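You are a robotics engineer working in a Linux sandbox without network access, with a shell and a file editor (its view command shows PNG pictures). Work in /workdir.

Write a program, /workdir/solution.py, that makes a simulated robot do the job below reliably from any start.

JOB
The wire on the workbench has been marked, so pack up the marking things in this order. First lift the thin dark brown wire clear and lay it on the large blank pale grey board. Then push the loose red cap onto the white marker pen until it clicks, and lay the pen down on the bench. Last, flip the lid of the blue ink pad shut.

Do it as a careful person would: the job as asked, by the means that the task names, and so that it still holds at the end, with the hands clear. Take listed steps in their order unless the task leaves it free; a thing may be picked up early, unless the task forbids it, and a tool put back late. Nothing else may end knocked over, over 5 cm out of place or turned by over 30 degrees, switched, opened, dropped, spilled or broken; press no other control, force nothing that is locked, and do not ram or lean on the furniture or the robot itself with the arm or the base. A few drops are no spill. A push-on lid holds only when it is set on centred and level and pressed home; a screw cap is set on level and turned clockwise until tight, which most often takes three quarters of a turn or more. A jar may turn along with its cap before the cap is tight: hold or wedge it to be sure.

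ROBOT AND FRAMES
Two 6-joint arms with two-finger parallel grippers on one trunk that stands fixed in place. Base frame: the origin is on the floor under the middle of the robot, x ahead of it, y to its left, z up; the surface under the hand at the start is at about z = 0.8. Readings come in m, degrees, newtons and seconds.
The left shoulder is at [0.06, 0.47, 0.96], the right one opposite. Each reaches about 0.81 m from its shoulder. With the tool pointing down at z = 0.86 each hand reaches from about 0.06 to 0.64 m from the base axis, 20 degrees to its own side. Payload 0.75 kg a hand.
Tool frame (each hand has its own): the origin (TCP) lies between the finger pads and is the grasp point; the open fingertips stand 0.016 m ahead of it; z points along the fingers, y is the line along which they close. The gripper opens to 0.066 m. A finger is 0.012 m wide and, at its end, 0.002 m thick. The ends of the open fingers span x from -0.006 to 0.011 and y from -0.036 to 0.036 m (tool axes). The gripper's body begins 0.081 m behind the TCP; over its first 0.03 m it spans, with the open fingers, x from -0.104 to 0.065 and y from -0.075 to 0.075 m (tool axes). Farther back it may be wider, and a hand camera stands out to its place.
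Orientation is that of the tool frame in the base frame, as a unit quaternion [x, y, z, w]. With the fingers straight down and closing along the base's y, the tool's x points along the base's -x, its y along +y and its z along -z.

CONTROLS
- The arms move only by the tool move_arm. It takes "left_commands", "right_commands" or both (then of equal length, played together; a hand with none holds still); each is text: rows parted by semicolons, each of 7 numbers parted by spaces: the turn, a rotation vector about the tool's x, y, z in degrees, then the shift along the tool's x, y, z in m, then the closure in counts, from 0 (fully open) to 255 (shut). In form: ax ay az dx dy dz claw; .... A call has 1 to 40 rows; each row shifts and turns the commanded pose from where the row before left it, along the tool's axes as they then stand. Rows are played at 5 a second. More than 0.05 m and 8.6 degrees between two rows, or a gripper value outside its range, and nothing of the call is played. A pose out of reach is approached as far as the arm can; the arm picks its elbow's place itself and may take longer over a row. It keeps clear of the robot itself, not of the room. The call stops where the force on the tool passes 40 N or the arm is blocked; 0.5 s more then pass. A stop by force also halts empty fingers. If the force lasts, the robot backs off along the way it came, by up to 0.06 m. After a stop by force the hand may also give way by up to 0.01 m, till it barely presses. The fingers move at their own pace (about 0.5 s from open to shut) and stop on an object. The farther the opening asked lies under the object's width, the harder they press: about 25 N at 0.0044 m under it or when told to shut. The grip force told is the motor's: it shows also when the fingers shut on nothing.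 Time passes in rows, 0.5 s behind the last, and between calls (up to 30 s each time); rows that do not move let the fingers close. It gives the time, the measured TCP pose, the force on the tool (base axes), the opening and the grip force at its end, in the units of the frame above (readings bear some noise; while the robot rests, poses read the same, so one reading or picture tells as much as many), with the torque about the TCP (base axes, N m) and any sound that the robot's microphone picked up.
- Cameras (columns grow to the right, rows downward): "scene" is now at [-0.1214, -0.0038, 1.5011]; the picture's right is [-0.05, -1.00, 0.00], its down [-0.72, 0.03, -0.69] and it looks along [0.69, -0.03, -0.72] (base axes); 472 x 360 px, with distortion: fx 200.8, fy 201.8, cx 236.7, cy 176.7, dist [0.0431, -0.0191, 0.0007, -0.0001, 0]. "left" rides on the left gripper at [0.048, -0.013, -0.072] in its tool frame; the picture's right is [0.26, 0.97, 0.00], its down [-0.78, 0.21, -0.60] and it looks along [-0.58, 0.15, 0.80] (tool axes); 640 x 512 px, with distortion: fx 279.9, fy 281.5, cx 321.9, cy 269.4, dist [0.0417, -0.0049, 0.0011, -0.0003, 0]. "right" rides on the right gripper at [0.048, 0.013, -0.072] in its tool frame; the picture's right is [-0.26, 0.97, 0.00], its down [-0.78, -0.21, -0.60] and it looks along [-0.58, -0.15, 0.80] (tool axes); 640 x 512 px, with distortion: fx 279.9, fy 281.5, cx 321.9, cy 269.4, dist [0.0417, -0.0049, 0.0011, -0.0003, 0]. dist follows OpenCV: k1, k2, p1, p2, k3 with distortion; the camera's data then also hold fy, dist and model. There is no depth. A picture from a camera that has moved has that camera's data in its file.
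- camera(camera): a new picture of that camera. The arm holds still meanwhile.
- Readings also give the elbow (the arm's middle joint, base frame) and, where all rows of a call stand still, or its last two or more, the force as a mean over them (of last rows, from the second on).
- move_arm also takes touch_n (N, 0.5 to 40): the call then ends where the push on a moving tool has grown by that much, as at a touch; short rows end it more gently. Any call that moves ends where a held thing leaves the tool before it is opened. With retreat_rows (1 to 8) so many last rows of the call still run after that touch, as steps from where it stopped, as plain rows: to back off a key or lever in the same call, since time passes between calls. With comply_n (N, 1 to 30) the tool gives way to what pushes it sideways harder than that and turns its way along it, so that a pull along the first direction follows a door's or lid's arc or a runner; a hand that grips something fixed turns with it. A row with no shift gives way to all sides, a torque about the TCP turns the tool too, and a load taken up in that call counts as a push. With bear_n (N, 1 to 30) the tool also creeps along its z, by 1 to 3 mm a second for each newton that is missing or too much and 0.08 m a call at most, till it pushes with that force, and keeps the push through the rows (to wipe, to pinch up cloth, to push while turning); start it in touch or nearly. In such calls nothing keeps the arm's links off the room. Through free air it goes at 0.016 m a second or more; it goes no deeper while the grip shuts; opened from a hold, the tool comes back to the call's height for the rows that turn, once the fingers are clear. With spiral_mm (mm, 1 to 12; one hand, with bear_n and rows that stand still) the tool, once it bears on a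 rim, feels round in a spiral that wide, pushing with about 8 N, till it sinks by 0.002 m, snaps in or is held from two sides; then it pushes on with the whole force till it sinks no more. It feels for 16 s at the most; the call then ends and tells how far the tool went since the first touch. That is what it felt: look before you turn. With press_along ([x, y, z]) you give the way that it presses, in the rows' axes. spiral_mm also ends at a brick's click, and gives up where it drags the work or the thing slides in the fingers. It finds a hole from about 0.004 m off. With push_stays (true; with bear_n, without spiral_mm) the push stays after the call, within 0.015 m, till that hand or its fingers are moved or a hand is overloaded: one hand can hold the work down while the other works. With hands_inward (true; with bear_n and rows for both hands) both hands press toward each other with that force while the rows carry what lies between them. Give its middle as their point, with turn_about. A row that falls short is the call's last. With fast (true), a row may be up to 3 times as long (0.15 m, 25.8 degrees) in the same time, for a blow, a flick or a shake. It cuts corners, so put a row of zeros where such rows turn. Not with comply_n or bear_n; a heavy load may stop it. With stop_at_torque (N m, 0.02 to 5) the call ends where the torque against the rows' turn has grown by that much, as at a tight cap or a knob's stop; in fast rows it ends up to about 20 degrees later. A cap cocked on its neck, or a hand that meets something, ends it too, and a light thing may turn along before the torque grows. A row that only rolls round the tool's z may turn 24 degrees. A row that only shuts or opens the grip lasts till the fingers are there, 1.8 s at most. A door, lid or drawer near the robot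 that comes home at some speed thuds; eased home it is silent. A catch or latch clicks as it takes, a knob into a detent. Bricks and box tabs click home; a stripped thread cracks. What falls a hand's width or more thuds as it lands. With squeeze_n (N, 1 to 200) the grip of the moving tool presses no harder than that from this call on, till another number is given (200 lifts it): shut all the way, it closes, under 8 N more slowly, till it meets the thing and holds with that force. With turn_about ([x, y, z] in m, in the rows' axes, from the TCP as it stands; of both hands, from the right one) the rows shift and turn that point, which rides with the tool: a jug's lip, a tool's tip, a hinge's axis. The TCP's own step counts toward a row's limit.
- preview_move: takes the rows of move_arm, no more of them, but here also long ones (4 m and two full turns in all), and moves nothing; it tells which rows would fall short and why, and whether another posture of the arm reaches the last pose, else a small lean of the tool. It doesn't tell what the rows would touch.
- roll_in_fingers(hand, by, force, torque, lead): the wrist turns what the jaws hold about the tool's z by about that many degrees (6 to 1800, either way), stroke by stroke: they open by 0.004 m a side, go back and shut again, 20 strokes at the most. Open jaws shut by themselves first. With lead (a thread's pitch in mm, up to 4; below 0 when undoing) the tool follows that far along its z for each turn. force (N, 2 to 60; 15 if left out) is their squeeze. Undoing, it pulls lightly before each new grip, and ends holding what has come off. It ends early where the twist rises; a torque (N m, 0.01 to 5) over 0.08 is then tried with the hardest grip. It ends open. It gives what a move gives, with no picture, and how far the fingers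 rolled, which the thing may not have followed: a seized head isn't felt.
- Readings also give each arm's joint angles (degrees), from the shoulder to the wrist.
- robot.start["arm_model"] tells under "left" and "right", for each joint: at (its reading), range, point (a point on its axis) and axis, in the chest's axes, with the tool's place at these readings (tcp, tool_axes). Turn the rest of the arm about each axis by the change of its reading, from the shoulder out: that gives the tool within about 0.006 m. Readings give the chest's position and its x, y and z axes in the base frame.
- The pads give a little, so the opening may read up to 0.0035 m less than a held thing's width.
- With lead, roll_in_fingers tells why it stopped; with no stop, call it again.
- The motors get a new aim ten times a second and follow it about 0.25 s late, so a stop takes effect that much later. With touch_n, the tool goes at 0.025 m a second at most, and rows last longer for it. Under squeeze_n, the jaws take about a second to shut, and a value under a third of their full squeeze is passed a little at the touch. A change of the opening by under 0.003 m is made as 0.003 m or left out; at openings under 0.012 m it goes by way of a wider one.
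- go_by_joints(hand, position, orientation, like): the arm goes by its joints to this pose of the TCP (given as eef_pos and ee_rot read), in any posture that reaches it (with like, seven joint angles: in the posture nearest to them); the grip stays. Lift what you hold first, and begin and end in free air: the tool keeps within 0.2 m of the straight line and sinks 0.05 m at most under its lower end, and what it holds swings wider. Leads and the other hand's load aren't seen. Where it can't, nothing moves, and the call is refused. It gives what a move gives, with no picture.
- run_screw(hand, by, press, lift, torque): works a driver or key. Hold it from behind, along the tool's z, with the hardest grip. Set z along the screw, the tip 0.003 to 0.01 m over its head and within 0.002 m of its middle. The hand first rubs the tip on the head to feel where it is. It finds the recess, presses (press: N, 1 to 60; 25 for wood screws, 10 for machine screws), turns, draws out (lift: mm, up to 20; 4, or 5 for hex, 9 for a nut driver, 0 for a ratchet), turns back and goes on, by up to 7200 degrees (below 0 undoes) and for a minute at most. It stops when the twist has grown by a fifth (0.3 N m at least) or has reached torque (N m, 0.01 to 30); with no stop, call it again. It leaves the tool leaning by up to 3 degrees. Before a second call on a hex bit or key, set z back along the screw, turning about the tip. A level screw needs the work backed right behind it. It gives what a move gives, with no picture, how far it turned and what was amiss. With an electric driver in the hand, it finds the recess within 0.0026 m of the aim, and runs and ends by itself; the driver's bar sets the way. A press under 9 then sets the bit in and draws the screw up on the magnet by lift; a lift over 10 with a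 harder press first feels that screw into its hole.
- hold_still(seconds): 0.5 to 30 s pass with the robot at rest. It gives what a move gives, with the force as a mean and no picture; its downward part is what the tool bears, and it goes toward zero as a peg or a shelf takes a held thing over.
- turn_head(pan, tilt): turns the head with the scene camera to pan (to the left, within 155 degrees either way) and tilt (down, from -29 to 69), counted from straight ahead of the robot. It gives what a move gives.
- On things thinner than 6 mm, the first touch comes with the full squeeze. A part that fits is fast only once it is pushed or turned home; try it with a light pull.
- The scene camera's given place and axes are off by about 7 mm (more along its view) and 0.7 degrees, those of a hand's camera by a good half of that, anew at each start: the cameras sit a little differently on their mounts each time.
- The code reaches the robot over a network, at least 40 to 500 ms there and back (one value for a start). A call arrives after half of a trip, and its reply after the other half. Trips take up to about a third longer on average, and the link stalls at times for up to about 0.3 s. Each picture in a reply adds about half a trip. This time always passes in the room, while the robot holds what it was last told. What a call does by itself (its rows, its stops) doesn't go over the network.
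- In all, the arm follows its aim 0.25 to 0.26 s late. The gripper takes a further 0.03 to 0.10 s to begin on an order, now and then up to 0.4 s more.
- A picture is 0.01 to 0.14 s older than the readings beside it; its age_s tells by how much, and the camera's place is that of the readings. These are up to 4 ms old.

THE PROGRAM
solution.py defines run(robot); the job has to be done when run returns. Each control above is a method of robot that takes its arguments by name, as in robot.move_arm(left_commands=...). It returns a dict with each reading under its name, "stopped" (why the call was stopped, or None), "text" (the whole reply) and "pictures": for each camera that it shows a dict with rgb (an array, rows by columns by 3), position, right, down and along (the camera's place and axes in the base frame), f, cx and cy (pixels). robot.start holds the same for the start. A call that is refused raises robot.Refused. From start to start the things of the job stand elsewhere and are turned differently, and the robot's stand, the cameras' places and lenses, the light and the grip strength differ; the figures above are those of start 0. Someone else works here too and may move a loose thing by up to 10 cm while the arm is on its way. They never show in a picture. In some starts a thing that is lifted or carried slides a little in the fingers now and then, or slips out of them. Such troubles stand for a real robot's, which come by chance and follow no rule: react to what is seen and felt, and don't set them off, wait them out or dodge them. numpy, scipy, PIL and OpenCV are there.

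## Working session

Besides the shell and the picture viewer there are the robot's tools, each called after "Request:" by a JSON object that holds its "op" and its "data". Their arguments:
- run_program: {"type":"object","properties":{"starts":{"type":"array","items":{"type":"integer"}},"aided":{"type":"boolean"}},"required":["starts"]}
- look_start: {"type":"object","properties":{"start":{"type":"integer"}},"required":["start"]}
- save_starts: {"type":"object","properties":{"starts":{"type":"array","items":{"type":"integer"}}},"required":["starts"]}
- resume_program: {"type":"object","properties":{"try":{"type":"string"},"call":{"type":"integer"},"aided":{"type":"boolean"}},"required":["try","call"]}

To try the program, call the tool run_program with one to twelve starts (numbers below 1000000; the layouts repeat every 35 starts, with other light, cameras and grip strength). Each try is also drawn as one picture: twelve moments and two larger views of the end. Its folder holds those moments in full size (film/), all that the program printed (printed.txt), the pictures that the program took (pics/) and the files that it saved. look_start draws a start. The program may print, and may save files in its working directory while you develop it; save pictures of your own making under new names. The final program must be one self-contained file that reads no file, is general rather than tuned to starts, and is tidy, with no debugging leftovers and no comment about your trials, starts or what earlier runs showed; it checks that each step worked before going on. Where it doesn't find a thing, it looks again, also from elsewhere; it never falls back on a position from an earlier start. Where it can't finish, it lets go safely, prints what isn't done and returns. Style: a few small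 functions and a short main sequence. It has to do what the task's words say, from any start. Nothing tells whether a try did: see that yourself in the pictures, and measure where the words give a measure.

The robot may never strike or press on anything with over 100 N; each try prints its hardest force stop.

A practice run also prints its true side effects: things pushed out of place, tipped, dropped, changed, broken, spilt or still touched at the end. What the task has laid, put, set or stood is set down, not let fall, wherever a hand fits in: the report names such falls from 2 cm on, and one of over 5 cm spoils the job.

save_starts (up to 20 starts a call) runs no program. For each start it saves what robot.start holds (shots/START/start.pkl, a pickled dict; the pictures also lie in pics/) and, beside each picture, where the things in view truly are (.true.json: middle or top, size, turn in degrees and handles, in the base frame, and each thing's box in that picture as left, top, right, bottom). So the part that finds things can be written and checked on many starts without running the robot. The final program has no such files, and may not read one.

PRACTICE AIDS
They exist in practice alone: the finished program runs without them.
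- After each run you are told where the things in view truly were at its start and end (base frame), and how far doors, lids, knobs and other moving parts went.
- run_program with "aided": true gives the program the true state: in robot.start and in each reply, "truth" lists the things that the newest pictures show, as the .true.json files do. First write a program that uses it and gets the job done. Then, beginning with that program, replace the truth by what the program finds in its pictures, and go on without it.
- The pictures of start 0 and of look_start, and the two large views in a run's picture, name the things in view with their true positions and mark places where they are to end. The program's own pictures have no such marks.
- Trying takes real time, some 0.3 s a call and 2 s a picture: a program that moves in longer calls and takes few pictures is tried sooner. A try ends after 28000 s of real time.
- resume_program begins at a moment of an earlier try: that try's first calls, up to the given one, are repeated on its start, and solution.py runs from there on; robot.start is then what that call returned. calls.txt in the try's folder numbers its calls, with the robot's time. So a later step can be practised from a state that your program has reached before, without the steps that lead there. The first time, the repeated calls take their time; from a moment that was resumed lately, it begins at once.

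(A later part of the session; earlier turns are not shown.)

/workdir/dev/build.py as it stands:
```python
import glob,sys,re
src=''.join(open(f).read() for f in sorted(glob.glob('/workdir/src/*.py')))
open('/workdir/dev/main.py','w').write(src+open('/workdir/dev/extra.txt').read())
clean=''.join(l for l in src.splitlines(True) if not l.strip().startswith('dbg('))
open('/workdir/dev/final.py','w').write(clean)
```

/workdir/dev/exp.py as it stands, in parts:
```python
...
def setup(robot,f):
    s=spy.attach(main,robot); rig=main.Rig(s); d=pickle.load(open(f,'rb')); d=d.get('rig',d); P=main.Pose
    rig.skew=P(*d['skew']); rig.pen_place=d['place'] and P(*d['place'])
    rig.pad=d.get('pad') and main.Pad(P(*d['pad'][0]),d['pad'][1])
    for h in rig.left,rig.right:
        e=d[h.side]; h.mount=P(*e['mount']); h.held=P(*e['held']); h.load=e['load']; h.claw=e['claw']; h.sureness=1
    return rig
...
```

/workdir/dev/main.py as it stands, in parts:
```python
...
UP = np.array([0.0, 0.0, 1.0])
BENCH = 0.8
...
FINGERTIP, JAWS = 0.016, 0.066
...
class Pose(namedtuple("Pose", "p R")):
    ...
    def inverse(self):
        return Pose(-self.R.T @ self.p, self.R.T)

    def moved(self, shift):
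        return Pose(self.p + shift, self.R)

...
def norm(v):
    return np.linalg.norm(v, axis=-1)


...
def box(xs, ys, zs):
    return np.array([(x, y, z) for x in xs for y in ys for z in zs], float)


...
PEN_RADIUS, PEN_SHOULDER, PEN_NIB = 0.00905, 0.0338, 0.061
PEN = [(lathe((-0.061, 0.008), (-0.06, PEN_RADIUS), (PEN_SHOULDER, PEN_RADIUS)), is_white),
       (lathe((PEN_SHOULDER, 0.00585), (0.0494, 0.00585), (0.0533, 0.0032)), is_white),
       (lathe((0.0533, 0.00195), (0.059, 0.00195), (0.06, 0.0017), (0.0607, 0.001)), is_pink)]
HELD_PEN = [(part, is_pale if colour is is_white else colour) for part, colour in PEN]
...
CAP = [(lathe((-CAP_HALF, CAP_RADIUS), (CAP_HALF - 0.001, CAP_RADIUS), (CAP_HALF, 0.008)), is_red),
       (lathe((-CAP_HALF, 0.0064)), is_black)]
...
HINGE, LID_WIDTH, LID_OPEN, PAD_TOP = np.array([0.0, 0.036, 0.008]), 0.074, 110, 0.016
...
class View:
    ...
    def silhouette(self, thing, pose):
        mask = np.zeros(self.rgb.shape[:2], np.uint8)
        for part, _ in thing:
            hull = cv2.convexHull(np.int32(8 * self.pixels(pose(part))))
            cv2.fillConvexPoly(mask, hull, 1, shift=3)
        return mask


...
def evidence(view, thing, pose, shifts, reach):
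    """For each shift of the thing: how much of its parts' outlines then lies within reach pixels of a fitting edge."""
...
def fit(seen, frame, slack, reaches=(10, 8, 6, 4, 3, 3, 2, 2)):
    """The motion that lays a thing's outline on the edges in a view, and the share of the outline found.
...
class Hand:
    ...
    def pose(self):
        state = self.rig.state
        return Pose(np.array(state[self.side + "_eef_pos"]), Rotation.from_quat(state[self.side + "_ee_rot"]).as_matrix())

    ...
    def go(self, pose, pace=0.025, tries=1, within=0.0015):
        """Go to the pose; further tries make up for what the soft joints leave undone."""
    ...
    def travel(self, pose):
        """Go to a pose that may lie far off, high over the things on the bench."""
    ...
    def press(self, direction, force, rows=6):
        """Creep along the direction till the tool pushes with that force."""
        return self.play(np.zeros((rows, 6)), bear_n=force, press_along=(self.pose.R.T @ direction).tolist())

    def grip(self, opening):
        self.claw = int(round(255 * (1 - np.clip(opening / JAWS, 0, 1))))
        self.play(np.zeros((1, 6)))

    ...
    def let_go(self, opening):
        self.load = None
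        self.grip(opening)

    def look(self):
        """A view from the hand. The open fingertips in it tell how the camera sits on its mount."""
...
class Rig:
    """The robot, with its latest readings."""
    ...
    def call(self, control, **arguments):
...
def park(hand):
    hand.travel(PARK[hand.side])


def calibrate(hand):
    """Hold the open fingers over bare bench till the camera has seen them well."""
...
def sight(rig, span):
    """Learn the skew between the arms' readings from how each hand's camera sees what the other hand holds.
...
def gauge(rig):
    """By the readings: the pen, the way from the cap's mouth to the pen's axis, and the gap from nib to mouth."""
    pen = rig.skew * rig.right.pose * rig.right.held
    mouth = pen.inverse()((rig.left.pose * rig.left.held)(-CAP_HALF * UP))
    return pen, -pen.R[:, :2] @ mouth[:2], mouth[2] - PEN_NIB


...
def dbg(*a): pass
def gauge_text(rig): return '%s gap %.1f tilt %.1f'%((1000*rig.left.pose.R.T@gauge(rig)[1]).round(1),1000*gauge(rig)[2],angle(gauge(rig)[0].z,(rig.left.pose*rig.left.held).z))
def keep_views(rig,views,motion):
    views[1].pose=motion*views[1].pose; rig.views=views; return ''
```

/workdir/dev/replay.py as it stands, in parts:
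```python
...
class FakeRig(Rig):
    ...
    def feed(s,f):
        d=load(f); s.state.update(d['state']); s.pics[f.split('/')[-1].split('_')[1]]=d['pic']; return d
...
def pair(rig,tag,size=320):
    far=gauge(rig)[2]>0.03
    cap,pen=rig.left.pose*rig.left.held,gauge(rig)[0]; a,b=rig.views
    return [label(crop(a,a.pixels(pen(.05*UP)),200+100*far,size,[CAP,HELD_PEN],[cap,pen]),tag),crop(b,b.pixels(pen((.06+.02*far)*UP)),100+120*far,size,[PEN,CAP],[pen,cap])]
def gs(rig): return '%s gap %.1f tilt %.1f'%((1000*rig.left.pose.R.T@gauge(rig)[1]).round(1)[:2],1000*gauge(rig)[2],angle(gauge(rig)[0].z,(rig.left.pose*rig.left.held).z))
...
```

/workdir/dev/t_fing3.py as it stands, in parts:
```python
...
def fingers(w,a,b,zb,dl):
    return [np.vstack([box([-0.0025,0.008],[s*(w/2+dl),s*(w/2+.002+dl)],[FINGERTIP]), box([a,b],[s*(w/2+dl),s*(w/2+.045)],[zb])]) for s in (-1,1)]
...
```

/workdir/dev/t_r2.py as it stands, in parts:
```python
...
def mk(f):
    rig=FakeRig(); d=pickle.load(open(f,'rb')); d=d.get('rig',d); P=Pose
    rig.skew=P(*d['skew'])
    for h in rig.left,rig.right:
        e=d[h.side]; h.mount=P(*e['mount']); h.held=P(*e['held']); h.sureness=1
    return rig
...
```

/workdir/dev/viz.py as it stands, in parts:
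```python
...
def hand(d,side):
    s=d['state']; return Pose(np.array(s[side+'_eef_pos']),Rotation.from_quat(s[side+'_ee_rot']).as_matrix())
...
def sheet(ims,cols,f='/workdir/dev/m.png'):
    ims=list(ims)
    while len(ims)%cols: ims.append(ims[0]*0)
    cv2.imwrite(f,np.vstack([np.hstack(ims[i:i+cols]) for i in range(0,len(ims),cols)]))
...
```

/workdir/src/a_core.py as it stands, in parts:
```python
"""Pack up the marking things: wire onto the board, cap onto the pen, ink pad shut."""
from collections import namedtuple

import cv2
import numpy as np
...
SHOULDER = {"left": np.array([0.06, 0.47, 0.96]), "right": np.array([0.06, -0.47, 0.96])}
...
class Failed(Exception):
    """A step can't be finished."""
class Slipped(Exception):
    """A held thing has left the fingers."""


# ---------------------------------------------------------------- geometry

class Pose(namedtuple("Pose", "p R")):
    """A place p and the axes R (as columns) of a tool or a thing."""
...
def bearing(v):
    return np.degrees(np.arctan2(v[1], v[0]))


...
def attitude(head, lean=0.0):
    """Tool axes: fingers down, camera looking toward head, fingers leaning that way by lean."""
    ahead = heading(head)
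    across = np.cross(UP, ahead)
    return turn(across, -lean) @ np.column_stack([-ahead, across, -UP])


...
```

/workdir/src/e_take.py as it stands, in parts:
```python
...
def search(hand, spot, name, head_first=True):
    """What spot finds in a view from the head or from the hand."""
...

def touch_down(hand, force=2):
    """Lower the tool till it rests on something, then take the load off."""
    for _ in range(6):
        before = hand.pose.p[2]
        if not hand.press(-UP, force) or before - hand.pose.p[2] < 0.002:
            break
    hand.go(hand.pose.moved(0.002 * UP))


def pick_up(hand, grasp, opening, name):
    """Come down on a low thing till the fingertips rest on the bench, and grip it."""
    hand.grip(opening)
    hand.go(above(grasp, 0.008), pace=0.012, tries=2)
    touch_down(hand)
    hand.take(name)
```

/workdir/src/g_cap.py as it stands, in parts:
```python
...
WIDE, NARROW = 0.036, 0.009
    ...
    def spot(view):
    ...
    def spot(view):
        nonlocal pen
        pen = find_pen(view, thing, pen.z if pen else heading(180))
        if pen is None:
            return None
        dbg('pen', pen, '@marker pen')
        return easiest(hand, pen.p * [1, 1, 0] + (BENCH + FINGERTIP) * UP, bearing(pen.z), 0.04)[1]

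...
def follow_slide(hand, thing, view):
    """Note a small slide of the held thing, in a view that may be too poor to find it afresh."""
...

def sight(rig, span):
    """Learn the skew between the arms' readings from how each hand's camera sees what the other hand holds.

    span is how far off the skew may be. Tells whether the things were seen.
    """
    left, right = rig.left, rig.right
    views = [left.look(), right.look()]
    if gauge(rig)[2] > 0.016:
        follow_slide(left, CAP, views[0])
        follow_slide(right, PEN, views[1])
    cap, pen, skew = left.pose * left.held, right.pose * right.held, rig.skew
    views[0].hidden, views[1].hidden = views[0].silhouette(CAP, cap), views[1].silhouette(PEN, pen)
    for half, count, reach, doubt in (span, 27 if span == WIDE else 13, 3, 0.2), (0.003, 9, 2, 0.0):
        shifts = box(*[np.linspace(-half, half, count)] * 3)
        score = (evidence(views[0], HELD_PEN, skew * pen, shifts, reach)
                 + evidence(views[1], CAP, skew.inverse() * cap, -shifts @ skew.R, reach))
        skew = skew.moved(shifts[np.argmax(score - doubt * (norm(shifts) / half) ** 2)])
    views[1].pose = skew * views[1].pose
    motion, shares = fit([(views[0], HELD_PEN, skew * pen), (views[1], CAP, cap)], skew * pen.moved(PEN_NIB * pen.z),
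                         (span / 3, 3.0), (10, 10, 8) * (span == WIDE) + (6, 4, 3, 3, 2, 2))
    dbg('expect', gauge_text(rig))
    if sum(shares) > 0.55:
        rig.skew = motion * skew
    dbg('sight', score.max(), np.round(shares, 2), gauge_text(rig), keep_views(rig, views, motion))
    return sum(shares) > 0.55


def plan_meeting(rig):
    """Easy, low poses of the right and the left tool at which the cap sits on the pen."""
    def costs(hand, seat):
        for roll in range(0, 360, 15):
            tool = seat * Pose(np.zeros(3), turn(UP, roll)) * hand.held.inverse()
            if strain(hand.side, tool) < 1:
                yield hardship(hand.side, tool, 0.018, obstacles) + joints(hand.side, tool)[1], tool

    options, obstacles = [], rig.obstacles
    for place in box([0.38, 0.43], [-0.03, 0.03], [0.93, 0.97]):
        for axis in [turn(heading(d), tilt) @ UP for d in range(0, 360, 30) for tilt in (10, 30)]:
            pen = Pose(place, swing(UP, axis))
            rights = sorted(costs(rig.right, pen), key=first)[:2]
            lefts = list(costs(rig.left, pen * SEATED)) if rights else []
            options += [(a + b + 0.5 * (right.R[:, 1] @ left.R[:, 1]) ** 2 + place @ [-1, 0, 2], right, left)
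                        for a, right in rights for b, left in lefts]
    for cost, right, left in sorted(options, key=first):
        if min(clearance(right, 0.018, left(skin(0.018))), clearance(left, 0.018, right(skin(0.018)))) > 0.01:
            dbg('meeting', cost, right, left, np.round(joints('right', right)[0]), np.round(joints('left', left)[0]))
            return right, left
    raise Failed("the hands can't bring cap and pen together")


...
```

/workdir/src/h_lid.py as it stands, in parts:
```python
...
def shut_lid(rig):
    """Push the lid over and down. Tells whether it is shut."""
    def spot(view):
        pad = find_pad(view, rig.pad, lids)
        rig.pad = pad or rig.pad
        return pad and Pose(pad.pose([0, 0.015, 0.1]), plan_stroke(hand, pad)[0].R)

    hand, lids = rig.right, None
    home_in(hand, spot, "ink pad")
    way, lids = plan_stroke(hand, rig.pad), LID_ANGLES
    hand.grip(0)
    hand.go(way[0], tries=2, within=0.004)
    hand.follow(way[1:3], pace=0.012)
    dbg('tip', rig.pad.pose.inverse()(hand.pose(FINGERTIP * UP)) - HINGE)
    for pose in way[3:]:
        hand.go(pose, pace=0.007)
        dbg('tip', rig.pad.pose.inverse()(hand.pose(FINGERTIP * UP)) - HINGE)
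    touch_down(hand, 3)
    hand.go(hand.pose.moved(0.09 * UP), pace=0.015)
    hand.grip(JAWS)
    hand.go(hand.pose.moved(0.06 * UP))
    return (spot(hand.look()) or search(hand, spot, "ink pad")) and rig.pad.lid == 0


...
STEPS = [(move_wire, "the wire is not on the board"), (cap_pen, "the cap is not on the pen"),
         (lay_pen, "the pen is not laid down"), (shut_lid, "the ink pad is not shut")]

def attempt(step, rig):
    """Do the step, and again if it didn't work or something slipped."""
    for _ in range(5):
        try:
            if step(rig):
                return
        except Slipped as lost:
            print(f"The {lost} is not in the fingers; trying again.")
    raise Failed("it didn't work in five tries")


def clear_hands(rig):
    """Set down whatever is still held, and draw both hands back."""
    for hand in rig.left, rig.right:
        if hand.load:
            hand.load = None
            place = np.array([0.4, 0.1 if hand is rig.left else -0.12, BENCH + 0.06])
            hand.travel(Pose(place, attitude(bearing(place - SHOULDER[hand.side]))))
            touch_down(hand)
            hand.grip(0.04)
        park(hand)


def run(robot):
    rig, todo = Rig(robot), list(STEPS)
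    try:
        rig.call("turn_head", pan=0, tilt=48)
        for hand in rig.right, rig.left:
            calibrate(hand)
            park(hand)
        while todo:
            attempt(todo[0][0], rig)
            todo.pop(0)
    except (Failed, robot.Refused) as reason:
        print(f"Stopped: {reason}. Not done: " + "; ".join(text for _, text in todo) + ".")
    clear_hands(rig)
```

```bash
cd /workdir; grep -E '\* (sight|expect|feel|meeting|slide_on|push|slide )' runs/022_start117/log.txt | cut -c1-190 | head -50
```

```text
    * feel left 0.8887 [p[-0.0005 -0.0009  0.0023] z[-0.3    0.061 -0.952]] [p[-0.003   0.0006 -0.0001] z[-0.276  0.018 -0.961]]
    * feel right 1.1911 [p[0.003 0.    0.007] z[-1.     0.002 -0.026]] [p[ 0.0016 -0.0001  0.0074] z[-0.999  0.003 -0.035]]
    * meeting 2.3689 [p[ 0.379  -0.0357  0.9348] z[ 0.066  0.884 -0.463]] [p[ 0.364  -0.0076  0.9752] z[ 0.508 -0.396 -0.765]] [  40.   22.    0.  107.   93.   39. -135.] [ 63.  21.   0.  87
    * slide left 0.4198 [0. 0. 0.] [p[-0.003   0.0005 -0.    ] z[-0.28   0.018 -0.96 ]]
    * slide right 1.2574 [-1.5  0.  -0.5] [p[0.0003 0.0001 0.0079] z[-0.999 -0.004 -0.042]]
    * expect [ 0.6  6.9 -0.2] gap 57.1 tilt 1.8
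    * sight 2.7077 [0.47 0.73] [ 7.3 18.4 -2.2] gap 68.4 tilt 1.2 
    * slide left 0.4017 [0. 0. 0.] [p[-0.0031  0.0005 -0.    ] z[-0.284  0.018 -0.959]]
    * slide right 1.3917 [ 0. -0.  0.] [p[0.0003 0.0001 0.0081] z[-0.999 -0.006 -0.045]]
    * expect [ 0.6  3.2 -0.1] gap 26.1 tilt 0.5
    * sight 2.9888 [0.83 0.66] [-1.6  3.4  0.5] gap 22.1 tilt 1.5 
    * expect [ 0.1 -0.8 -0. ] gap 8.2 tilt 1.2
    * sight 2.0917 [0.74 0.44] [-0.4 -1.2  0.1] gap 6.1 tilt 1.4 
    * expect [-0.4 -0.6  0.1] gap -2.3 tilt 1.3
    * sight 1.3807 [0.15 0.57] [ 0.2 -3.6 -0. ] gap 0.6 tilt 2.9 
    * expect [-0.3  0.2  0.1] gap -2.4 tilt 3.2
    * sight 1.3004 [0.03 0.56] [-0.4 -2.2  0.2] gap 0.7 tilt 2.7 
    * expect [ 0.7  2.6 -0.3] gap 0.1 tilt 3.6
    * sight 1.3972 [0.73 0.62] [-0.9  5.1 -0. ] gap -4.5 tilt 4.7 
    * expect [-2.1 -0.8  0.5] gap 11.3 tilt 1.3
    * sight 2.4266 [0.53 0.56] [ 0.4 -1.4 -0.2] gap 14.8 tilt 1.7 
    * expect [-0.1 -0.1  0. ] gap 6.6 tilt 2.1
    * sight 1.8837 [0.74 0.54] [-0.9 -0.3  0.2] gap 4.7 tilt 1.8 
    * expect [ 0.3  0.6 -0.1] gap -5.2 tilt 1.5
    * sight 1.0550 [0.75 0.51] [-0.2  1.1  0.1] gap -6.9 tilt 1.2 
    * slide_on [ 0.3  0.6 -0.1] gap -7.4 tilt 1.0
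    * slide_on [-0.1 -1.4  0. ] gap -10.8 tilt 1.2
    * slide_on [-0.8 -0.8  0.2] gap -16.4 tilt 1.4
    * push 8 -23.4000 heard: snap
    * feel right 0.7826 [p[0.0003 0.0001 0.0081] z[-0.999 -0.006 -0.045]] [p[ 0.0008 -0.0003  0.0109] z[-0.997 -0.008  0.083]]
```

```bash
cd /workdir; cat dev/replay.py | head -60; cat dev/t_r2.py; ls runs/022_start117 | grep sight
```

```text
from viz import *; import glob,sys,time
class FakeRig(Rig):
    def __init__(s):
        class Rb: start={}
        Rig.__init__(s,Rb); s.pics={}
    def feed(s,f):
        d=load(f); s.state.update(d['state']); s.pics[f.split('/')[-1].split('_')[1]]=d['pic']; return d
    def picture(s,c): return s.pics[c]
def crop(v,c,w,size,things=None,poses=None):
    kk=size/w; A=np.array([[kk,0,size/2-kk*c[0]],[0,kk,size/2-kk*c[1]]])
    im=cv2.warpAffine(v.rgb[...,::-1].clip(0,255).astype(np.uint8),A,(size,size),flags=cv2.INTER_CUBIC)
    hid=v.hidden
    for k,(t,p) in enumerate(zip(things or [],poses or [])):
        v.hidden=hid*k
        for r in edge_equations(v,t,p,2):
            u=A@np.r_[v.pixels(r[:3]),1]; cv2.circle(im,(int(round(u[0])),int(round(u[1]))),1,(0,200,0) if abs(r[6])<1 and r[7]>.15 else (255,0,255),-1)
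    v.hidden=hid
    return im
def pair(rig,tag,size=320):
    far=gauge(rig)[2]>0.03
    cap,pen=rig.left.pose*rig.left.held,gauge(rig)[0]; a,b=rig.views
    return [label(crop(a,a.pixels(pen(.05*UP)),200+100*far,size,[CAP,HELD_PEN],[cap,pen]),tag),crop(b,b.pixels(pen((.06+.02*far)*UP)),100+120*far,size,[PEN,CAP],[pen,cap])]
def gs(rig): return '%s gap %.1f tilt %.1f'%((1000*rig.left.pose.R.T@gauge(rig)[1]).round(1)[:2],1000*gauge(rig)[2],angle(gauge(rig)[0].z,(rig.left.pose*rig.left.held).z))
def replay(run,upto=99):
    rig=FakeRig(); L,R=rig.left,rig.right; fs=sorted(glob.glob(f'/workdir/runs/{run}/*.pkl')); k=0
    for f in fs:
        n=f.split('/')[-1]; hand=L if '_left_' in n else R
        if 'calibrate' in n: rig.feed(f); hand.look()
        if 'bring_together' in n:
            rig.feed(f)
            if hand is L: L.held=Pose(np.array([0,0,.004]),swing(UP,[-.22,0,-.97])); feel(L,CAP,L.look())
            else: R.held=Pose(np.array([.003,0,.007]),swing(UP,[-1,0,0])); feel(R,PEN,R.look())
        if 'line_up' in n or 'sight' in n:
            rig.feed(f)
            if hand is R:
                rig.before=gs(rig); out=sight(rig,0.036 if k==0 else 0.009); k+=1
                yield n,rig,out
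                if k>=upto: return
if __name__=='__main__':
    ims=[]; want=eval(sys.argv[2])
    if len(sys.argv)>3: M.dbg=lambda *a: print('     ',*[('%s %s'%(x.p*1000,x.z) if isinstance(x,Pose) else x) for x in a]) if a[0] in sys.argv[3] else 0
    for run in sys.argv[1].split():
      for k,(n,rig,out) in enumerate(replay(run,max(want)+1)):
        print(run,n[:3],'%.2f'%out[0],np.round(out[1],2),rig.before,'->',gs(rig))
        if k in want: ims+=pair(rig,run+' '+n[:3])
    sheet(ims[:16],4)
from replay import *
import pickle
def mk(f):
    rig=FakeRig(); d=pickle.load(open(f,'rb')); d=d.get('rig',d); P=Pose
    rig.skew=P(*d['skew'])
    for h in rig.left,rig.right:
        e=d[h.side]; h.mount=P(*e['mount']); h.held=P(*e['held']); h.sureness=1
    return rig
if __name__=='__main__':
  rig=mk(sys.argv[2]); ims=[]
  for f in sorted(glob.glob(f'../runs/{sys.argv[1]}/*.pkl')):
    rig.feed(f)
    if '_right_' in f:
        b=gs(rig); out=sight(rig,0.006); print(f[-22:],'%.2f'%out[0],np.round(out[1],2),b,'->',gs(rig)); ims+=pair(rig,f.split('/')[-1][:3])
  sheet(ims[:8],4)
018_left_sight.pkl
019_right_sight.pkl
020_left_sight.pkl
021_right_sight.pkl
022_left_sight.pkl
023_right_sight.pkl
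024_left_sight.pkl
025_right_sight.pkl
026_left_sight.pkl
027_right_sight.pkl
028_left_sight.pkl
029_right_sight.pkl
030_left_sight.pkl
031_right_sight.pkl
032_left_sight.pkl
033_right_sight.pkl
034_left_sight.pkl
035_right_sight.pkl
```

```bash
cd /workdir/dev; cat > t_seq.py <<'E'
from t_r2 import *
# t_seq.py run first last : redo each sight from its logged state and draw it
fs=sorted(glob.glob(f'../runs/{sys.argv[1]}/*_sight.pkl')); ims=[]
for k in range(int(sys.argv[2]),min(int(sys.argv[3])+1,len(fs)//2)):
    rig=mk(fs[2*k]); rig.feed(fs[2*k]); rig.feed(fs[2*k+1]); b=gs(rig)
    out=[]; M.dbg=lambda *a: out.append(a) if a[0]=='sight' else 0
    ok=sight(rig,WIDE if k==0 or gauge(rig)[2]>0.04 else NARROW); print(k,ok,out[0][2],b,'->',gs(rig)); ims+=pair(rig,str(k))
sheet(ims[:16],4)
E
python3 t_seq.py 022_start117 2 7
```

```text
2 True [0.74 0.44] [ 0.1 -0.8] gap 8.2 tilt 1.2 -> [-0.4 -1.2] gap 6.1 tilt 1.4
3 True [0.15 0.57] [-0.4 -0.6] gap -2.3 tilt 1.3 -> [ 0.2 -3.6] gap 0.6 tilt 2.9
4 True [0.03 0.56] [-0.3  0.2] gap -2.4 tilt 3.2 -> [-0.4 -2.2] gap 0.7 tilt 2.7
5 True [0.73 0.62] [0.7 2.6] gap 0.1 tilt 3.6 -> [-0.9  5.1] gap -4.5 tilt 4.7
6 True [0.53 0.56] [-2.1 -0.8] gap 11.3 tilt 1.3 -> [ 0.4 -1.4] gap 14.8 tilt 1.7
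7 True [0.74 0.54] [-0.1 -0.1] gap 6.6 tilt 2.1 -> [-0.9 -0.3] gap 4.7 tilt 1.8
```

View /workdir/dev/m.png

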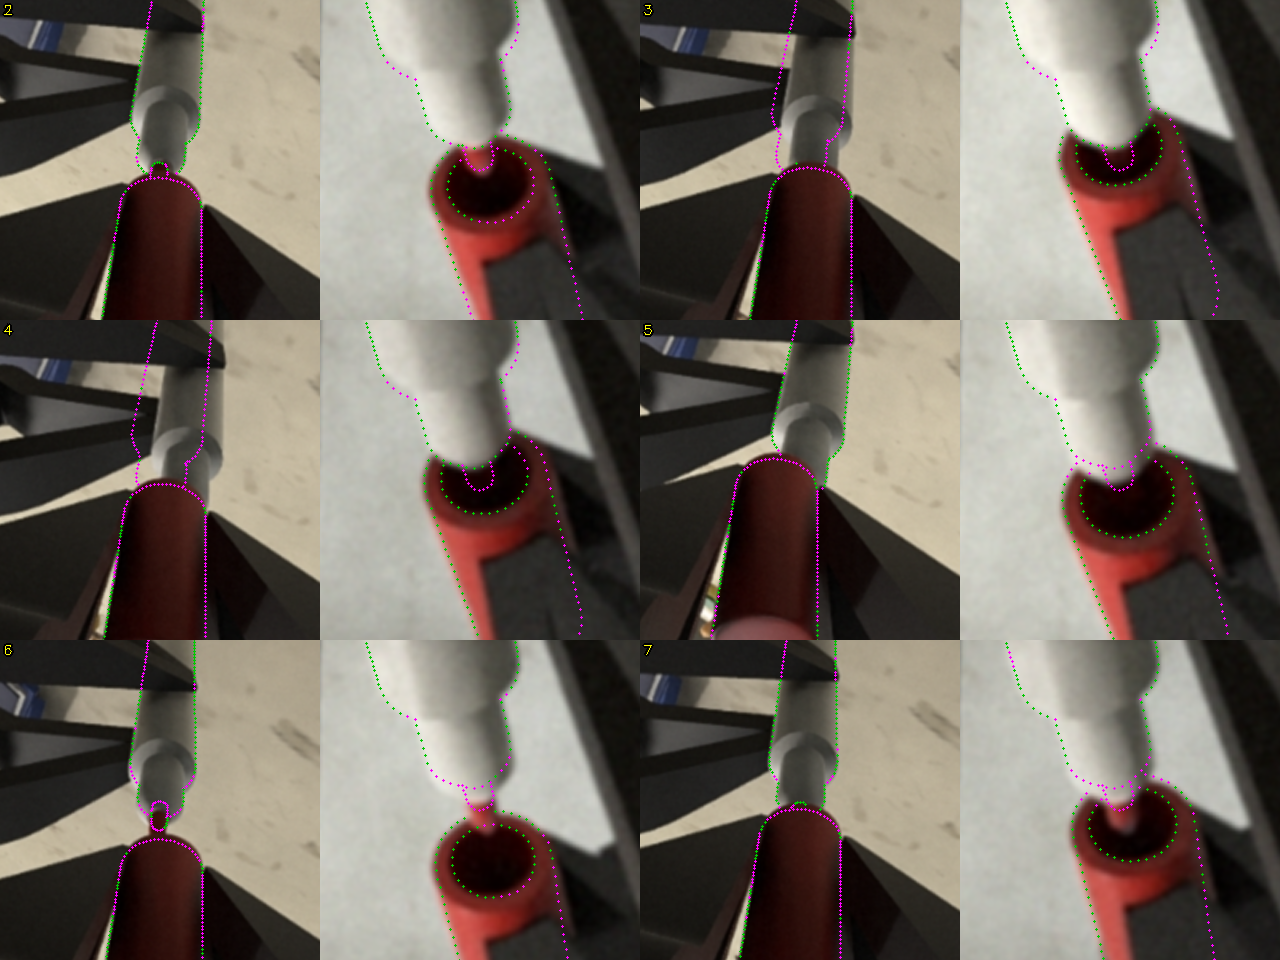

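```bash
cd /workdir; python3 - <<'E'
import re
p='src/g_cap.py'; s=open(p).read()
a=s.index('def sight(rig, span):'); b=s.index('def plan_meeting')
s=s[:a]+'''def guess_skew(views, cap, pen, skew, span):
    """The skew, within span of the given one, at which most edges in the two views suit pen and cap."""
    for half, count, reach, doubt in (span, 27 if span == WIDE else 13, 3, 0.2), (0.003, 9, 2, 0.0):
        shifts = box(*[np.linspace(-half, half, count)] * 3)
        score = (evidence(views[0], HELD_PEN, skew * pen, shifts, reach)
                 + evidence(views[1], CAP, skew.inverse() * cap, -shifts @ skew.R, reach))
        skew = skew.moved(shifts[np.argmax(score - doubt * (norm(shifts) / half) ** 2)])
    return skew


def sight(rig, span):
    """Learn the skew between the arms' readings from how each hand's camera sees what the other hand holds.

    span is how far off the skew may be. Tells whether the things were seen.
    """
    def fitted(skew):
        views[1].pose = skew * right.pose * right.mount
        motion, shares = fit([(views[0], HELD_PEN, skew * pen), (views[1], CAP, cap)], skew * pen.moved(PEN_NIB * pen.z),
                             (span / 3, 3.0), (10, 10, 8) * (span == WIDE) + (6, 4, 3, 3, 2, 2))
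        dbg('fitted', np.round(shares, 2))
        return sum(shares), motion * skew

    left, right = rig.left, rig.right
    views = [left.look(), right.look()]
    if gauge(rig)[2] > 0.016:
        follow_slide(left, CAP, views[0])
        follow_slide(right, PEN, views[1])
    cap, pen = left.pose * left.held, right.pose * right.held
    views[0].hidden, views[1].hidden = views[0].silhouette(CAP, cap), views[1].silhouette(PEN, pen)
    share, skew = max(map(fitted, [rig.skew, guess_skew(views, cap, pen, rig.skew, span)]), key=first)
    dbg('expect', gauge_text(rig))
    if share > 0.55:
        rig.skew = skew
    dbg('sight', share, gauge_text(rig), keep_views(rig, views, skew))
    return share > 0.55


'''+s[b:]
open(p,'w').write(s)
p='dev/extra.txt'; s=open(p).read()
s=s.replace("def keep_views(rig,views,motion):\n    views[1].pose=motion*views[1].pose;","def keep_views(rig,views,skew):\n    views[1].pose=skew*rig.right.pose*rig.right.mount;")
open(p,'w').write(s)
p='src/e_take.py'; s=open(p).read()
a=s.index('def touch_down'); b=s.index('def pick_up')
s=s[:a]+'''def touch_down(hand, forces=(2, 4)):
    """Lower the tool till it sinks no more under each of these forces, then take the load off."""
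    for force in forces:
        for _ in range(6):
            before = hand.pose.p[2]
            if not hand.press(-UP, force) or before - hand.pose.p[2] < 0.002:
                break
    hand.go(hand.pose.moved(0.002 * UP))


'''+s[b:]
open(p,'w').write(s)
p='src/h_lid.py'; s=open(p).read()
s=s.replace('''    touch_down(hand, 3)
''','''    touch_down(hand, (3, 5, 8))
    height = hand.pose(FINGERTIP * UP)[2] - BENCH
''').replace('''    return (spot(hand.look()) or search(hand, spot, "ink pad")) and rig.pad.lid == 0
''','''    if spot(hand.look()) is None:
        search(hand, spot, "ink pad")
    dbg('lid height', height)
    return rig.pad.lid == 0 and abs(height - PAD_TOP) < 0.008
''')
open(p,'w').write(s)
E
python3 dev/build.py; cd dev; cat > t_allsight.py <<'E'
from t_r2 import *
for r in sorted(sum([glob.glob('../runs/'+a+'*') for a in sys.argv[1:]],[])):
  fs=sorted(glob.glob(r+'/*_sight.pkl'))
  for k in range(len(fs)//2):
    rig=mk(fs[2*k]); rig.feed(fs[2*k]); rig.feed(fs[2*k+1]); b=gs(rig)
    out=[]; M.dbg=lambda *a: out.append(a[1]) if a[0]=='fitted' else 0
    ok=sight(rig,WIDE if k<2 else NARROW)
    if min(out[1])<0.4 or sum(out[0])>sum(out[1])+.1: print(r[-12:],k,ok,*out,b,'->',gs(rig))
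E
python3 t_allsight.py 021 022
```

```text
/021_start51 0 True [0.73 0.4 ] [0.73 0.39] [3.6 8.6] gap 60.7 tilt 2.5 -> [-6.6 18.9] gap 63.4 tilt 4.5
022_start108 0 True [0.32 0.  ] [0.66 0.08] [1.2 9.5] gap 59.4 tilt 2.0 -> [-20.7   0.9] gap 64.3 tilt 6.3
022_start110 5 True [0.36 0.68] [0.35 0.69] [0.4 0.6] gap -3.5 tilt 0.9 -> [0. 2.] gap -2.1 tilt 0.6
022_start114 0 True [0.16 0.1 ] [0.15 0.77] [4.  5.7] gap 57.0 tilt 1.8 -> [23.1  6.5] gap 59.4 tilt 1.4
022_start117 3 True [0.66 0.48] [0.15 0.57] [-0.4 -0.6] gap -2.3 tilt 1.3 -> [-0.6 -0.3] gap -3.5 tilt 1.6
022_start117 4 True [0.18 0.6 ] [0.03 0.56] [-0.3  0.2] gap -2.4 tilt 3.2 -> [-0.9  1.2] gap -3.8 tilt 3.1
```

```bash
cd /workdir; python3 - <<'E'
p='src/h_lid.py'; s=open(p).read()
a=s.index('def attempt')
s=s[:a]+'''def attempt(step, rig):
    """Do the step, and again if it didn't work or something slipped."""
    for _ in range(5):
        try:
            if step(rig):
                return
        except (Slipped, ValueError, rig.robot.Refused) as trouble:
            print(f"Trying again: {trouble}.")
    raise Failed("it didn't work in five tries")


def withdraw(hand):
    """Set down whatever the hand still holds, and draw it back."""
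    holds, hand.load = hand.load, None
    if holds:
        place = np.array([0.4, 0.1 if hand.side == "left" else -0.12, BENCH + 0.06])
        hand.travel(Pose(place, attitude(bearing(place - SHOULDER[hand.side]))))
        touch_down(hand)
        hand.grip(0.04)
    park(hand)


def run(robot):
    rig, todo = Rig(robot), list(STEPS)
    rig.call("turn_head", pan=0, tilt=48)
    for hand in rig.right, rig.left:
        calibrate(hand)
        park(hand)
    try:
        while todo:
            attempt(todo[0][0], rig)
            todo.pop(0)
    except Failed as reason:
        print(f"Stopped: {reason}. Not done: " + "; ".join(text for _, text in todo) + ".")
    for hand in rig.left, rig.right:
        with suppress(Slipped, robot.Refused):
            withdraw(hand)
'''
open(p,'w').write(s)
p='src/a_core.py'; s=open(p).read()
s=s.replace("from collections import namedtuple\n","from collections import namedtuple\nfrom contextlib import suppress\n")
s=s.replace('''    """A held thing has left the fingers."""
''','''    """A held thing has left the fingers."""

    def __init__(self, name):
        super().__init__(f"the {name} is not in the fingers")
''')
open(p,'w').write(s)
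E
python3 dev/build.py; for s in 105 113 114; do grep -n -E 'take_cap|take_pen|bring_together/go' runs/022_start$s/log.txt | cut -c1-140 | tail -22 | head -12;echo; done; ls runs/022_start105 | sed -n 10,18p
```

```text
84:#42 t55.0 take_cap/home_in/go  L [ 0.3322 -0.0447  0.859 ] F[-9. 18.  1.] o0.0660 g0 
85:#43 PIC 12 left attempt/cap_pen/bring_together/take_cap/home_in/look
88:#44 t56.8 bring_together/take_cap/go  L [ 0.3334 -0.0551  0.8233] F[-10.  19.   3.] o0.0660 g0 
89:#45 t57.6 bring_together/take_cap/go  L [ 0.3329 -0.057   0.8233] F[ 4. -8.  4.] o0.0660 g0 
90:#46 t58.4 bring_together/take_cap/go  L [ 0.3331 -0.0543  0.8219] F[ 2. -4.  1.] o0.0660 g0 
91:#47 t59.2 bring_together/take_cap/go  L [ 0.3321 -0.0527  0.8197] F[  4. -11.   0.] o0.0660 g0 
92:#48 t60.4 take_cap/take/grip  L [ 0.3318 -0.0509  0.8194] F[-8. 15.  0.] o0.0164 g33 
93:#49 t61.6 bring_together/take_cap/go  L [ 0.3301 -0.0475  0.8594] F[-1.  0. -8.] o0.0164 g33 
94:#50 t63.8 cap_pen/bring_together/go  L [0.4212 0.1166 0.8943] F[ 14. -13.  -2.] o0.0164 g33 
95:#51 t64.6 take_pen/home_in/grip  R [ 0.2793 -0.4999  1.0161] F[ 3. -0. -1.] o0.0660 g0 
96:#52 PIC 13 scene attempt/cap_pen/bring_together/take_pen/home_in/search/<lambda>/overview
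99:#53 t68.0 take_pen/home_in/travel  R [ 0.322  -0.1687  0.9548] F[-11. -11.  -2.] o0.0660 g0 

86:#42 PIC 11 left attempt/cap_pen/bring_together/take_cap/home_in/look
89:#43 t54.2 take_cap/home_in/go  L [ 0.3302 -0.0423  0.8605] F[-8. 20.  1.] o0.0659 g0 
90:#44 PIC 12 left attempt/cap_pen/bring_together/take_cap/home_in/look
93:#45 t55.8 bring_together/take_cap/go  L [ 0.332  -0.0518  0.8254] F[-10.  20.   3.] o0.0659 g0 
94:#46 t56.6 bring_together/take_cap/go  L [ 0.3325 -0.0527  0.8263] F[-12.  22.   1.] o0.0659 g0 
95:#47 t57.3 bring_together/take_cap/go  L [ 0.3324 -0.052   0.826 ] F[-9. 16.  1.] o0.0659 g0 
96:#48 t58.1 bring_together/take_cap/go  L [ 0.3327 -0.0519  0.826 ] F[-5. 10.  2.] o0.0659 g0 
97:#49 t59.3 take_cap/take/grip  L [ 0.3341 -0.0501  0.8258] F[-8. 16.  2.] o0.0163 g22 
98:#50 t60.4 bring_together/take_cap/go  L [ 0.3317 -0.0456  0.8579] F[ 0.  3. -9.] o0.0163 g22 
99:#51 t62.6 cap_pen/bring_together/go  L [0.4194 0.1132 0.8945] F[ 16. -15.  -2.] o0.0163 g22 
100:#52 t63.4 take_pen/home_in/grip  R [ 0.2794 -0.5001  1.0166] F[ 2.  0. -1.] o0.0659 g0 
101:#53 PIC 13 scene attempt/cap_pen/bring_together/take_pen/home_in/search/<lambda>/overview

92:#44 PIC 12 left attempt/cap_pen/bring_together/take_cap/home_in/look
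95:#45 t64.3 take_cap/home_in/go  L [ 0.3225 -0.0596  0.864 ] F[-8. 18.  0.] o0.0659 g0 
96:#46 PIC 13 left attempt/cap_pen/bring_together/take_cap/home_in/look
99:#47 t66.2 bring_together/take_cap/go  L [ 0.3293 -0.0643  0.8317] F[ 0. -1.  5.] o0.0659 g0 
100:#48 t67.0 bring_together/take_cap/go  L [ 0.3311 -0.0598  0.826 ] F[ 1. -3.  4.] o0.0659 g0 
101:#49 t67.9 bring_together/take_cap/go  L [ 0.3298 -0.057   0.8226] F[ 5. -8.  3.] o0.0659 g0 
102:#50 t68.8 bring_together/take_cap/go  L [ 0.3297 -0.0562  0.8223] F[-5. 10. -2.] o0.0659 g0 
103:#51 t70.1 take_cap/take/grip  L [ 0.3303 -0.0562  0.8225] F[-1.  4.  0.] o0.0163 g33 
104:#52 t71.3 bring_together/take_cap/go  L [ 0.3289 -0.0526  0.8653] F[-1.  0. -9.] o0.0163 g33 
105:#53 t73.6 cap_pen/bring_together/go  L [0.42   0.116  0.8945] F[ 15. -13.  -2.] o0.0163 g33 
106:#54 t74.5 take_pen/home_in/grip  R [ 0.2792 -0.4997  1.0163] F[2. 0. 0.] o0.0659 g0 
107:#55 PIC 14 scene attempt/cap_pen/bring_together/take_pen/home_in/search/<lambda>/overview

010_scene_overview.pkl
011_left_home_in.pkl
012_left_home_in.pkl
013_scene_overview.pkl
014_right_home_in.pkl
015_right_home_in.pkl
016_left_feel.pkl
017_right_feel.pkl
018_left_sight.pkl
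```

```bash
cd /workdir; cat > solution.py <<'E'
import sys; sys.path.insert(0,'/workdir/dev')
import main, exp, glob
def run(robot):
    rig=exp.setup(robot,'/workdir/runs/022_start105/013_scene_overview.pkl')
    rig.left.let_go(0.03)
    rig.call('hold_still',seconds=2)
    for step,_ in main.STEPS[1:3]: main.attempt(step,rig)
    for h in rig.left,rig.right: main.withdraw(h)
E
```

```text
(no output)
```

Request:
{"op": "resume_program", "data": {"try": "022_start105", "call": 50, "aided": true}}

```text
start 105: the program crashed; ended at 253 s after 154 calls; force stops 0; side effects: marker was pushed out of place; marker is still touched; marker/cap is still touched; picture: runs/023_start105/film.png
truly, at the start (base frame, m): brown wire middle [0.524, -0.032, 0.803]; blank backing board middle [0.574, 0.27, 0.801], turned 164.0 degrees; marker pen middle [0.299, -0.18, 0.809], turned -90.0 degrees; ink pad lid middle [0.427, -0.219, 0.84], turned to 110.1 degrees (shut 0.0, open 179.0); marker cap middle [0.33, -0.05, 0.82], turned -90.0 degrees; staple gun lever middle [0.382, -0.468, 0.811], turned to -0.0 degrees (shut 0.0, open 26.0); staple gun middle [0.426, -0.466, 0.811], turned -73.0 degrees; ink pad middle [0.426, -0.273, 0.807], turned -1.0 degrees; staple magazine middle [0.462, -0.486, 0.811], slid to 0.0003 (shut 0.0, open 0.09); magazine catch middle [0.456, -0.529, 0.811], turned to -0.0 degrees (shut 0.0, open 28.0); board offcut middle [0.493, -0.483, 0.801], turned -90.0 degrees; board offcut middle [0.419, -0.593, 0.776], turned -90.0 degrees; packing tape roll middle [0.411, -0.638, 0.799], turned -90.0 degrees; moulding chip middle [0.458, -0.625, 0.777], turned -90.0 degrees
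truly, at the end (base frame, m): brown wire middle [0.553, 0.329, 0.806]; blank backing board middle [0.569, 0.313, 0.801], turned 160.0 degrees; marker pen middle [0.362, -0.082, 0.961], turned -27.0 degrees; ink pad lid middle [0.427, -0.219, 0.84], turned to 110.1 degrees (shut 0.0, open 179.0); marker cap middle [0.471, -0.045, 1.048], turned -41.0 degrees; ink pad middle [0.426, -0.273, 0.807], turned -1.0 degrees; staple gun middle [0.426, -0.466, 0.811], turned -73.0 degrees; staple gun lever middle [0.382, -0.468, 0.811], turned to -0.0 degrees (shut 0.0, open 26.0); staple magazine middle [0.462, -0.486, 0.811], slid to 0.0003 (shut 0.0, open 0.09)
truly, parts that move: ink pad lid turns from 0 (shut) to 179 (open) degrees: 110.1 at the start, 110.1 to 110.1 on the way, 110.1 at the end; staple gun lever turns from 0 (shut) to 26 (open) degrees: -0 at the start, -0 to -0 on the way, -0 at the end; staple magazine slides from 0 (shut) to 90 (open) mm: 0.3 at the start, 0.3 to 0.3 on the way, 0.3 at the end; magazine catch turns from 0 (shut) to 28 (open) degrees: -0 at the start, -0 to -0 on the way, -0 at the end
Traceback (most recent call last):
  File "solution.py", line 7, in run
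    for step,_ in main.STEPS[1:3]: main.attempt(step,rig)
                                   ~~~~~~~~~~~~^^^^^^^^^^
  File "/workdir/dev/main.py", line 1279, in attempt
    raise Failed("it didn't work in five tries")
main.Failed: it didn't work in five tries
```

```bash
cd /workdir; grep -v -E 'steer|\* (slide|expect|fitted|find_pad)' runs/023_start105/log.txt | cut -c1-230 | head -70
```

```text
#1 t64.8 let_go/grip  L [0.4208 0.1184 0.8943] F[ 15. -14.  -1.] o0.0304 g0 
#2 t67.4   L [0.4207 0.1188 0.8945] F[ 13. -11.  -2.] o0.0304 g0 R [ 0.2794 -0.4999  1.0161] F[ 2. -1. -2.] o0.0660 g0 
#3 t68.4 take_cap/home_in/grip  L [0.421  0.1187 0.8945] F[ 16. -13.  -2.] o0.0660 g0 
#4 t69.6 travel/rise/go  L [0.4146 0.1292 0.9559] F[ 0.  0. -7.] o0.0660 g0 
#5 t71.4 overview/park/travel  L [0.2826 0.4989 1.0161] F[11. -0.  2.] o0.0660 g0 
#6 PIC 1 scene attempt/cap_pen/bring_together/take_cap/home_in/search/<lambda>/overview
#7 t73.7 take_cap/home_in/travel  L [0.3633 0.1759 0.9548] F[-9. 10. -2.] o0.0660 g0 
#8 PIC 2 left attempt/cap_pen/bring_together/take_cap/home_in/look
    * find_cap 0.9000 [p[0.4186 0.1155 0.799 ] z[-0.888 -0.46   0.006]] {'centre': [0.412, 0.115, 0.809], 'yaw': -57.0, 'tilt': 90}
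    * home_in cap 0.1200 [p[0.4063 0.1318 0.8284] z[ 0.185 -0.181 -0.966]] [p[0.415  0.1137 0.818 ] z[ 0.  0. -1.]]
#9 t75.8 take_cap/home_in/travel  L [0.392  0.1049 0.9534] F[-13.  15.  -4.] o0.0660 g0 
#10 t76.6 home_in/travel/go  L [0.3943 0.1011 0.9425] F[ 3. -1.  5.] o0.0660 g0 
#11 PIC 3 left attempt/cap_pen/bring_together/take_cap/home_in/look
    * find_cap 1.0077 [p[0.4194 0.1213 0.8033] z[-0.87  -0.493 -0.013]] {'centre': [0.412, 0.115, 0.809], 'yaw': -57.0, 'tilt': 90}
    * home_in cap 0.1200 [p[0.415  0.1137 0.818 ] z[ 0.  0. -1.]] [p[0.4159 0.1193 0.818 ] z[ 0.  0. -1.]]
#12 t78.3 take_cap/home_in/go  L [0.4136 0.1174 0.8589] F[ 1. -3.  5.] o0.0660 g0 
#13 PIC 4 left attempt/cap_pen/bring_together/take_cap/home_in/look
    * find_cap 0.9370 [p[0.4168 0.1206 0.8006] z[-0.867 -0.497 -0.013]] {'centre': [0.412, 0.115, 0.809], 'yaw': -57.0, 'tilt': 90}
    * home_in cap 0.0400 [p[0.4159 0.1193 0.818 ] z[ 0.  0. -1.]] [p[0.4133 0.1186 0.818 ] z[ 0.  0. -1.]]
#14 t79.7 take_cap/pick_up/grip  L [0.4137 0.1181 0.8557] F[ 1. -2.  4.] o0.0400 g0 
#15 t80.9 take_cap/pick_up/go  L [0.4143 0.1179 0.8282] F[ 2. -4.  6.] o0.0400 g0 
#16 t81.7 take_cap/pick_up/go  L [0.4133 0.1189 0.8244] F[-4.  4.  2.] o0.0400 g0 
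#17 t83.5 pick_up/touch_down/press  L [0.4135 0.1189 0.8168] F[ 3. -2.  5.] o0.0400 g0 
#18 t85.3 pick_up/touch_down/press  L [0.4139 0.1186 0.8148] F[ 1.  0. 10.] o0.0402 g1 
#19 t87.1 pick_up/touch_down/press  L [0.4139 0.1186 0.8148] F[-0.  0.  8.] o0.0402 g1 
#20 t88.9 pick_up/touch_down/press  L [0.4139 0.1186 0.8148] F[-0.  0. 10.] o0.0402 g0 
#21 t89.8 pick_up/touch_down/go  L [0.4139 0.1187 0.8148] F[ 4. -4.  7.] o0.0402 g0 
#22 t90.8 pick_up/take/grip  L [0.4131 0.121  0.8147] F[ 5. -3. 10.] o0.0164 g33 
#23 t92.0 bring_together/take_cap/go  L [0.4098 0.124  0.8514] F[-1.  1. -7.] o0.0164 g33 
#24 t93.0 cap_pen/bring_together/go  L [0.4173 0.119  0.889 ] F[-1. -0. -7.] o0.0164 g33 
#25 t93.8 take_pen/home_in/grip  R [ 0.2793 -0.4999  1.0165] F[ 1. -1.  1.] o0.0660 g0 
#26 PIC 5 scene attempt/cap_pen/bring_together/take_pen/home_in/search/<lambda>/overview
    * pen [p[ 0.302  -0.164   0.8091] z[-1. -0.  0.]] {'centre': [0.299, -0.18, 0.809], 'yaw': -90.0, 'tilt': 90}
#27 t97.3 take_pen/home_in/travel  R [ 0.3231 -0.1691  0.9551] F[-10. -13.  -2.] o0.0660 g0 
#28 t98.2 home_in/travel/go  R [ 0.3275 -0.1593  0.9419] F[3. 2. 7.] o0.0660 g0 
#29 PIC 6 right attempt/cap_pen/bring_together/take_pen/home_in/look
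    * find_pen 1.2763 0.7322
    * pen [p[ 0.2995 -0.1837  0.8095] z[-1.     0.005  0.023]] {'centre': [0.299, -0.18, 0.809], 'yaw': -90.0, 'tilt': 90}
    * home_in pen 0.1200 [p[ 0.3   -0.164  0.818] z[ 0.  0. -1.]] [p[ 0.2975 -0.1837  0.818 ] z[ 0.  0. -1.]]
#30 t100.8 take_pen/home_in/go  R [ 0.2987 -0.1822  0.8599] F[4. 1. 5.] o0.0660 g0 
#31 PIC 7 right attempt/cap_pen/bring_together/take_pen/home_in/look
    * find_pen 1.2779 0.9807
    * pen [p[ 0.3004 -0.1819  0.8106] z[-1.     0.001  0.007]] {'centre': [0.299, -0.18, 0.809], 'yaw': -90.0, 'tilt': 90}
    * home_in pen 0.0400 [p[ 0.2975 -0.1837  0.818 ] z[ 0.  0. -1.]] [p[ 0.2984 -0.1819  0.818 ] z[ 0.  0. -1.]]
#32 t102.9 take_pen/pick_up/grip  R [ 0.2974 -0.1827  0.8582] F[ 1. -2.  5.] o0.0400 g0 
#33 t104.1 take_pen/pick_up/go  R [ 0.2986 -0.1812  0.8274] F[3. 2. 7.] o0.0400 g0 
#34 t104.9 take_pen/pick_up/go  R [ 0.2984 -0.1816  0.825 ] F[3. 4. 6.] o0.0400 g0 
#35 t106.7 pick_up/touch_down/press  R [ 0.2981 -0.1815  0.8191] F[1. 1. 6.] o0.0400 g0 
#36 t108.5 pick_up/touch_down/press  R [ 0.2986 -0.1814  0.817 ] F[ 4.  4. 12.] o0.0402 g1 
#37 t110.3 pick_up/touch_down/press  R [ 0.2985 -0.1816  0.817 ] F[1. 2. 9.] o0.0398 g0 
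#38 t112.2 pick_up/touch_down/press  R [ 0.2986 -0.1815  0.817 ] F[ 2.  2. 10.] o0.0400 g0 
#39 t113.0 pick_up/touch_down/go  R [ 0.2985 -0.1816  0.817 ] F[ 1. -1.  4.] o0.0398 g0 
#40 t114.0 pick_up/take/grip  R [ 0.2981 -0.1821  0.817 ] F[-1. -1.  4.] o0.0168 g33 
#41 t115.2 bring_together/take_pen/go  R [ 0.2935 -0.1885  0.8613] F[ -1.  -2. -11.] o0.0168 g34 
#42 PIC 8 left attempt/cap_pen/bring_together/feel/look
    * feel left 0.9092 [p[-0.004  0.     0.007] z[1.    0.008 0.017]] [p[0.003  0.0005 0.0092] z[0.997 0.023 0.079]]
#43 PIC 9 right attempt/cap_pen/bring_together/feel/look
    * feel right 1.2067 [p[0.003 0.    0.007] z[-1.    -0.007 -0.005]] [p[ 0.002  -0.0005  0.0061] z[-1.    -0.002  0.007]]
    * meeting 2.5856 [p[0.4254 0.0281 0.934 ] z[ 0.888  0.301 -0.349]] [p[0.4549 0.0258 0.9742] z[-0.282 -0.958 -0.044]] [ 67.  36.   0.  87. -94.  44. 139.] [29. 45.  0. 74. 94. 78. 91.]
#44 t120.8 bring_together/rise/go  L [0.4208 0.1171 0.9712] F[-1. -0. -8.] o0.0164 g33 
#45 t122.2 travel/rise/go  R [ 0.2962 -0.1857  0.9567] F[ 0.  0. -9.] o0.0168 g33 
   REFUSED go_by_joints attempt/cap_pen/bring_together/travel it found no way there; nothing moved
#46 t125.5 bring_together/travel/go  R [ 0.3559 -0.0871  0.9782] F[-1. -3.  3.] o0.0168 g33 
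      >> right hand out of reach, approached as far as the arm can: row 13 (row 13: joint 6 at its end (1 is at the shoulder); short by 0.009 m and 6.0 degrees)
#47 t126.3 bring_together/travel/go  R [ 0.3566 -0.0857  0.9778] F[2. 4. 6.] o0.0168 g33 
      >> right hand out of reach, approached as far as the arm can: row 1 (row 1: joint 6 at its end (1 is at the shoulder); short by 0.009 m and 6.0 degrees)
#48 t127.1 cap_pen/bring_together/go  R [ 0.3565 -0.0845  0.9766] F[3. 5. 6.] o0.0168 g33 
      >> right hand out of reach, approached as far as the arm can: row 1 (row 1: joint 6 at its end (1 is at the shoulder); short by 0.01 m and 6.0 degrees)
   REFUSED go_by_joints attempt/cap_pen/bring_together/travel it found no way there; nothing moved
#49 t129.2 bring_together/travel/go  L [0.4496 0.0715 1.0249] F[-7.  3.  1.] o0.0164 g33 
```

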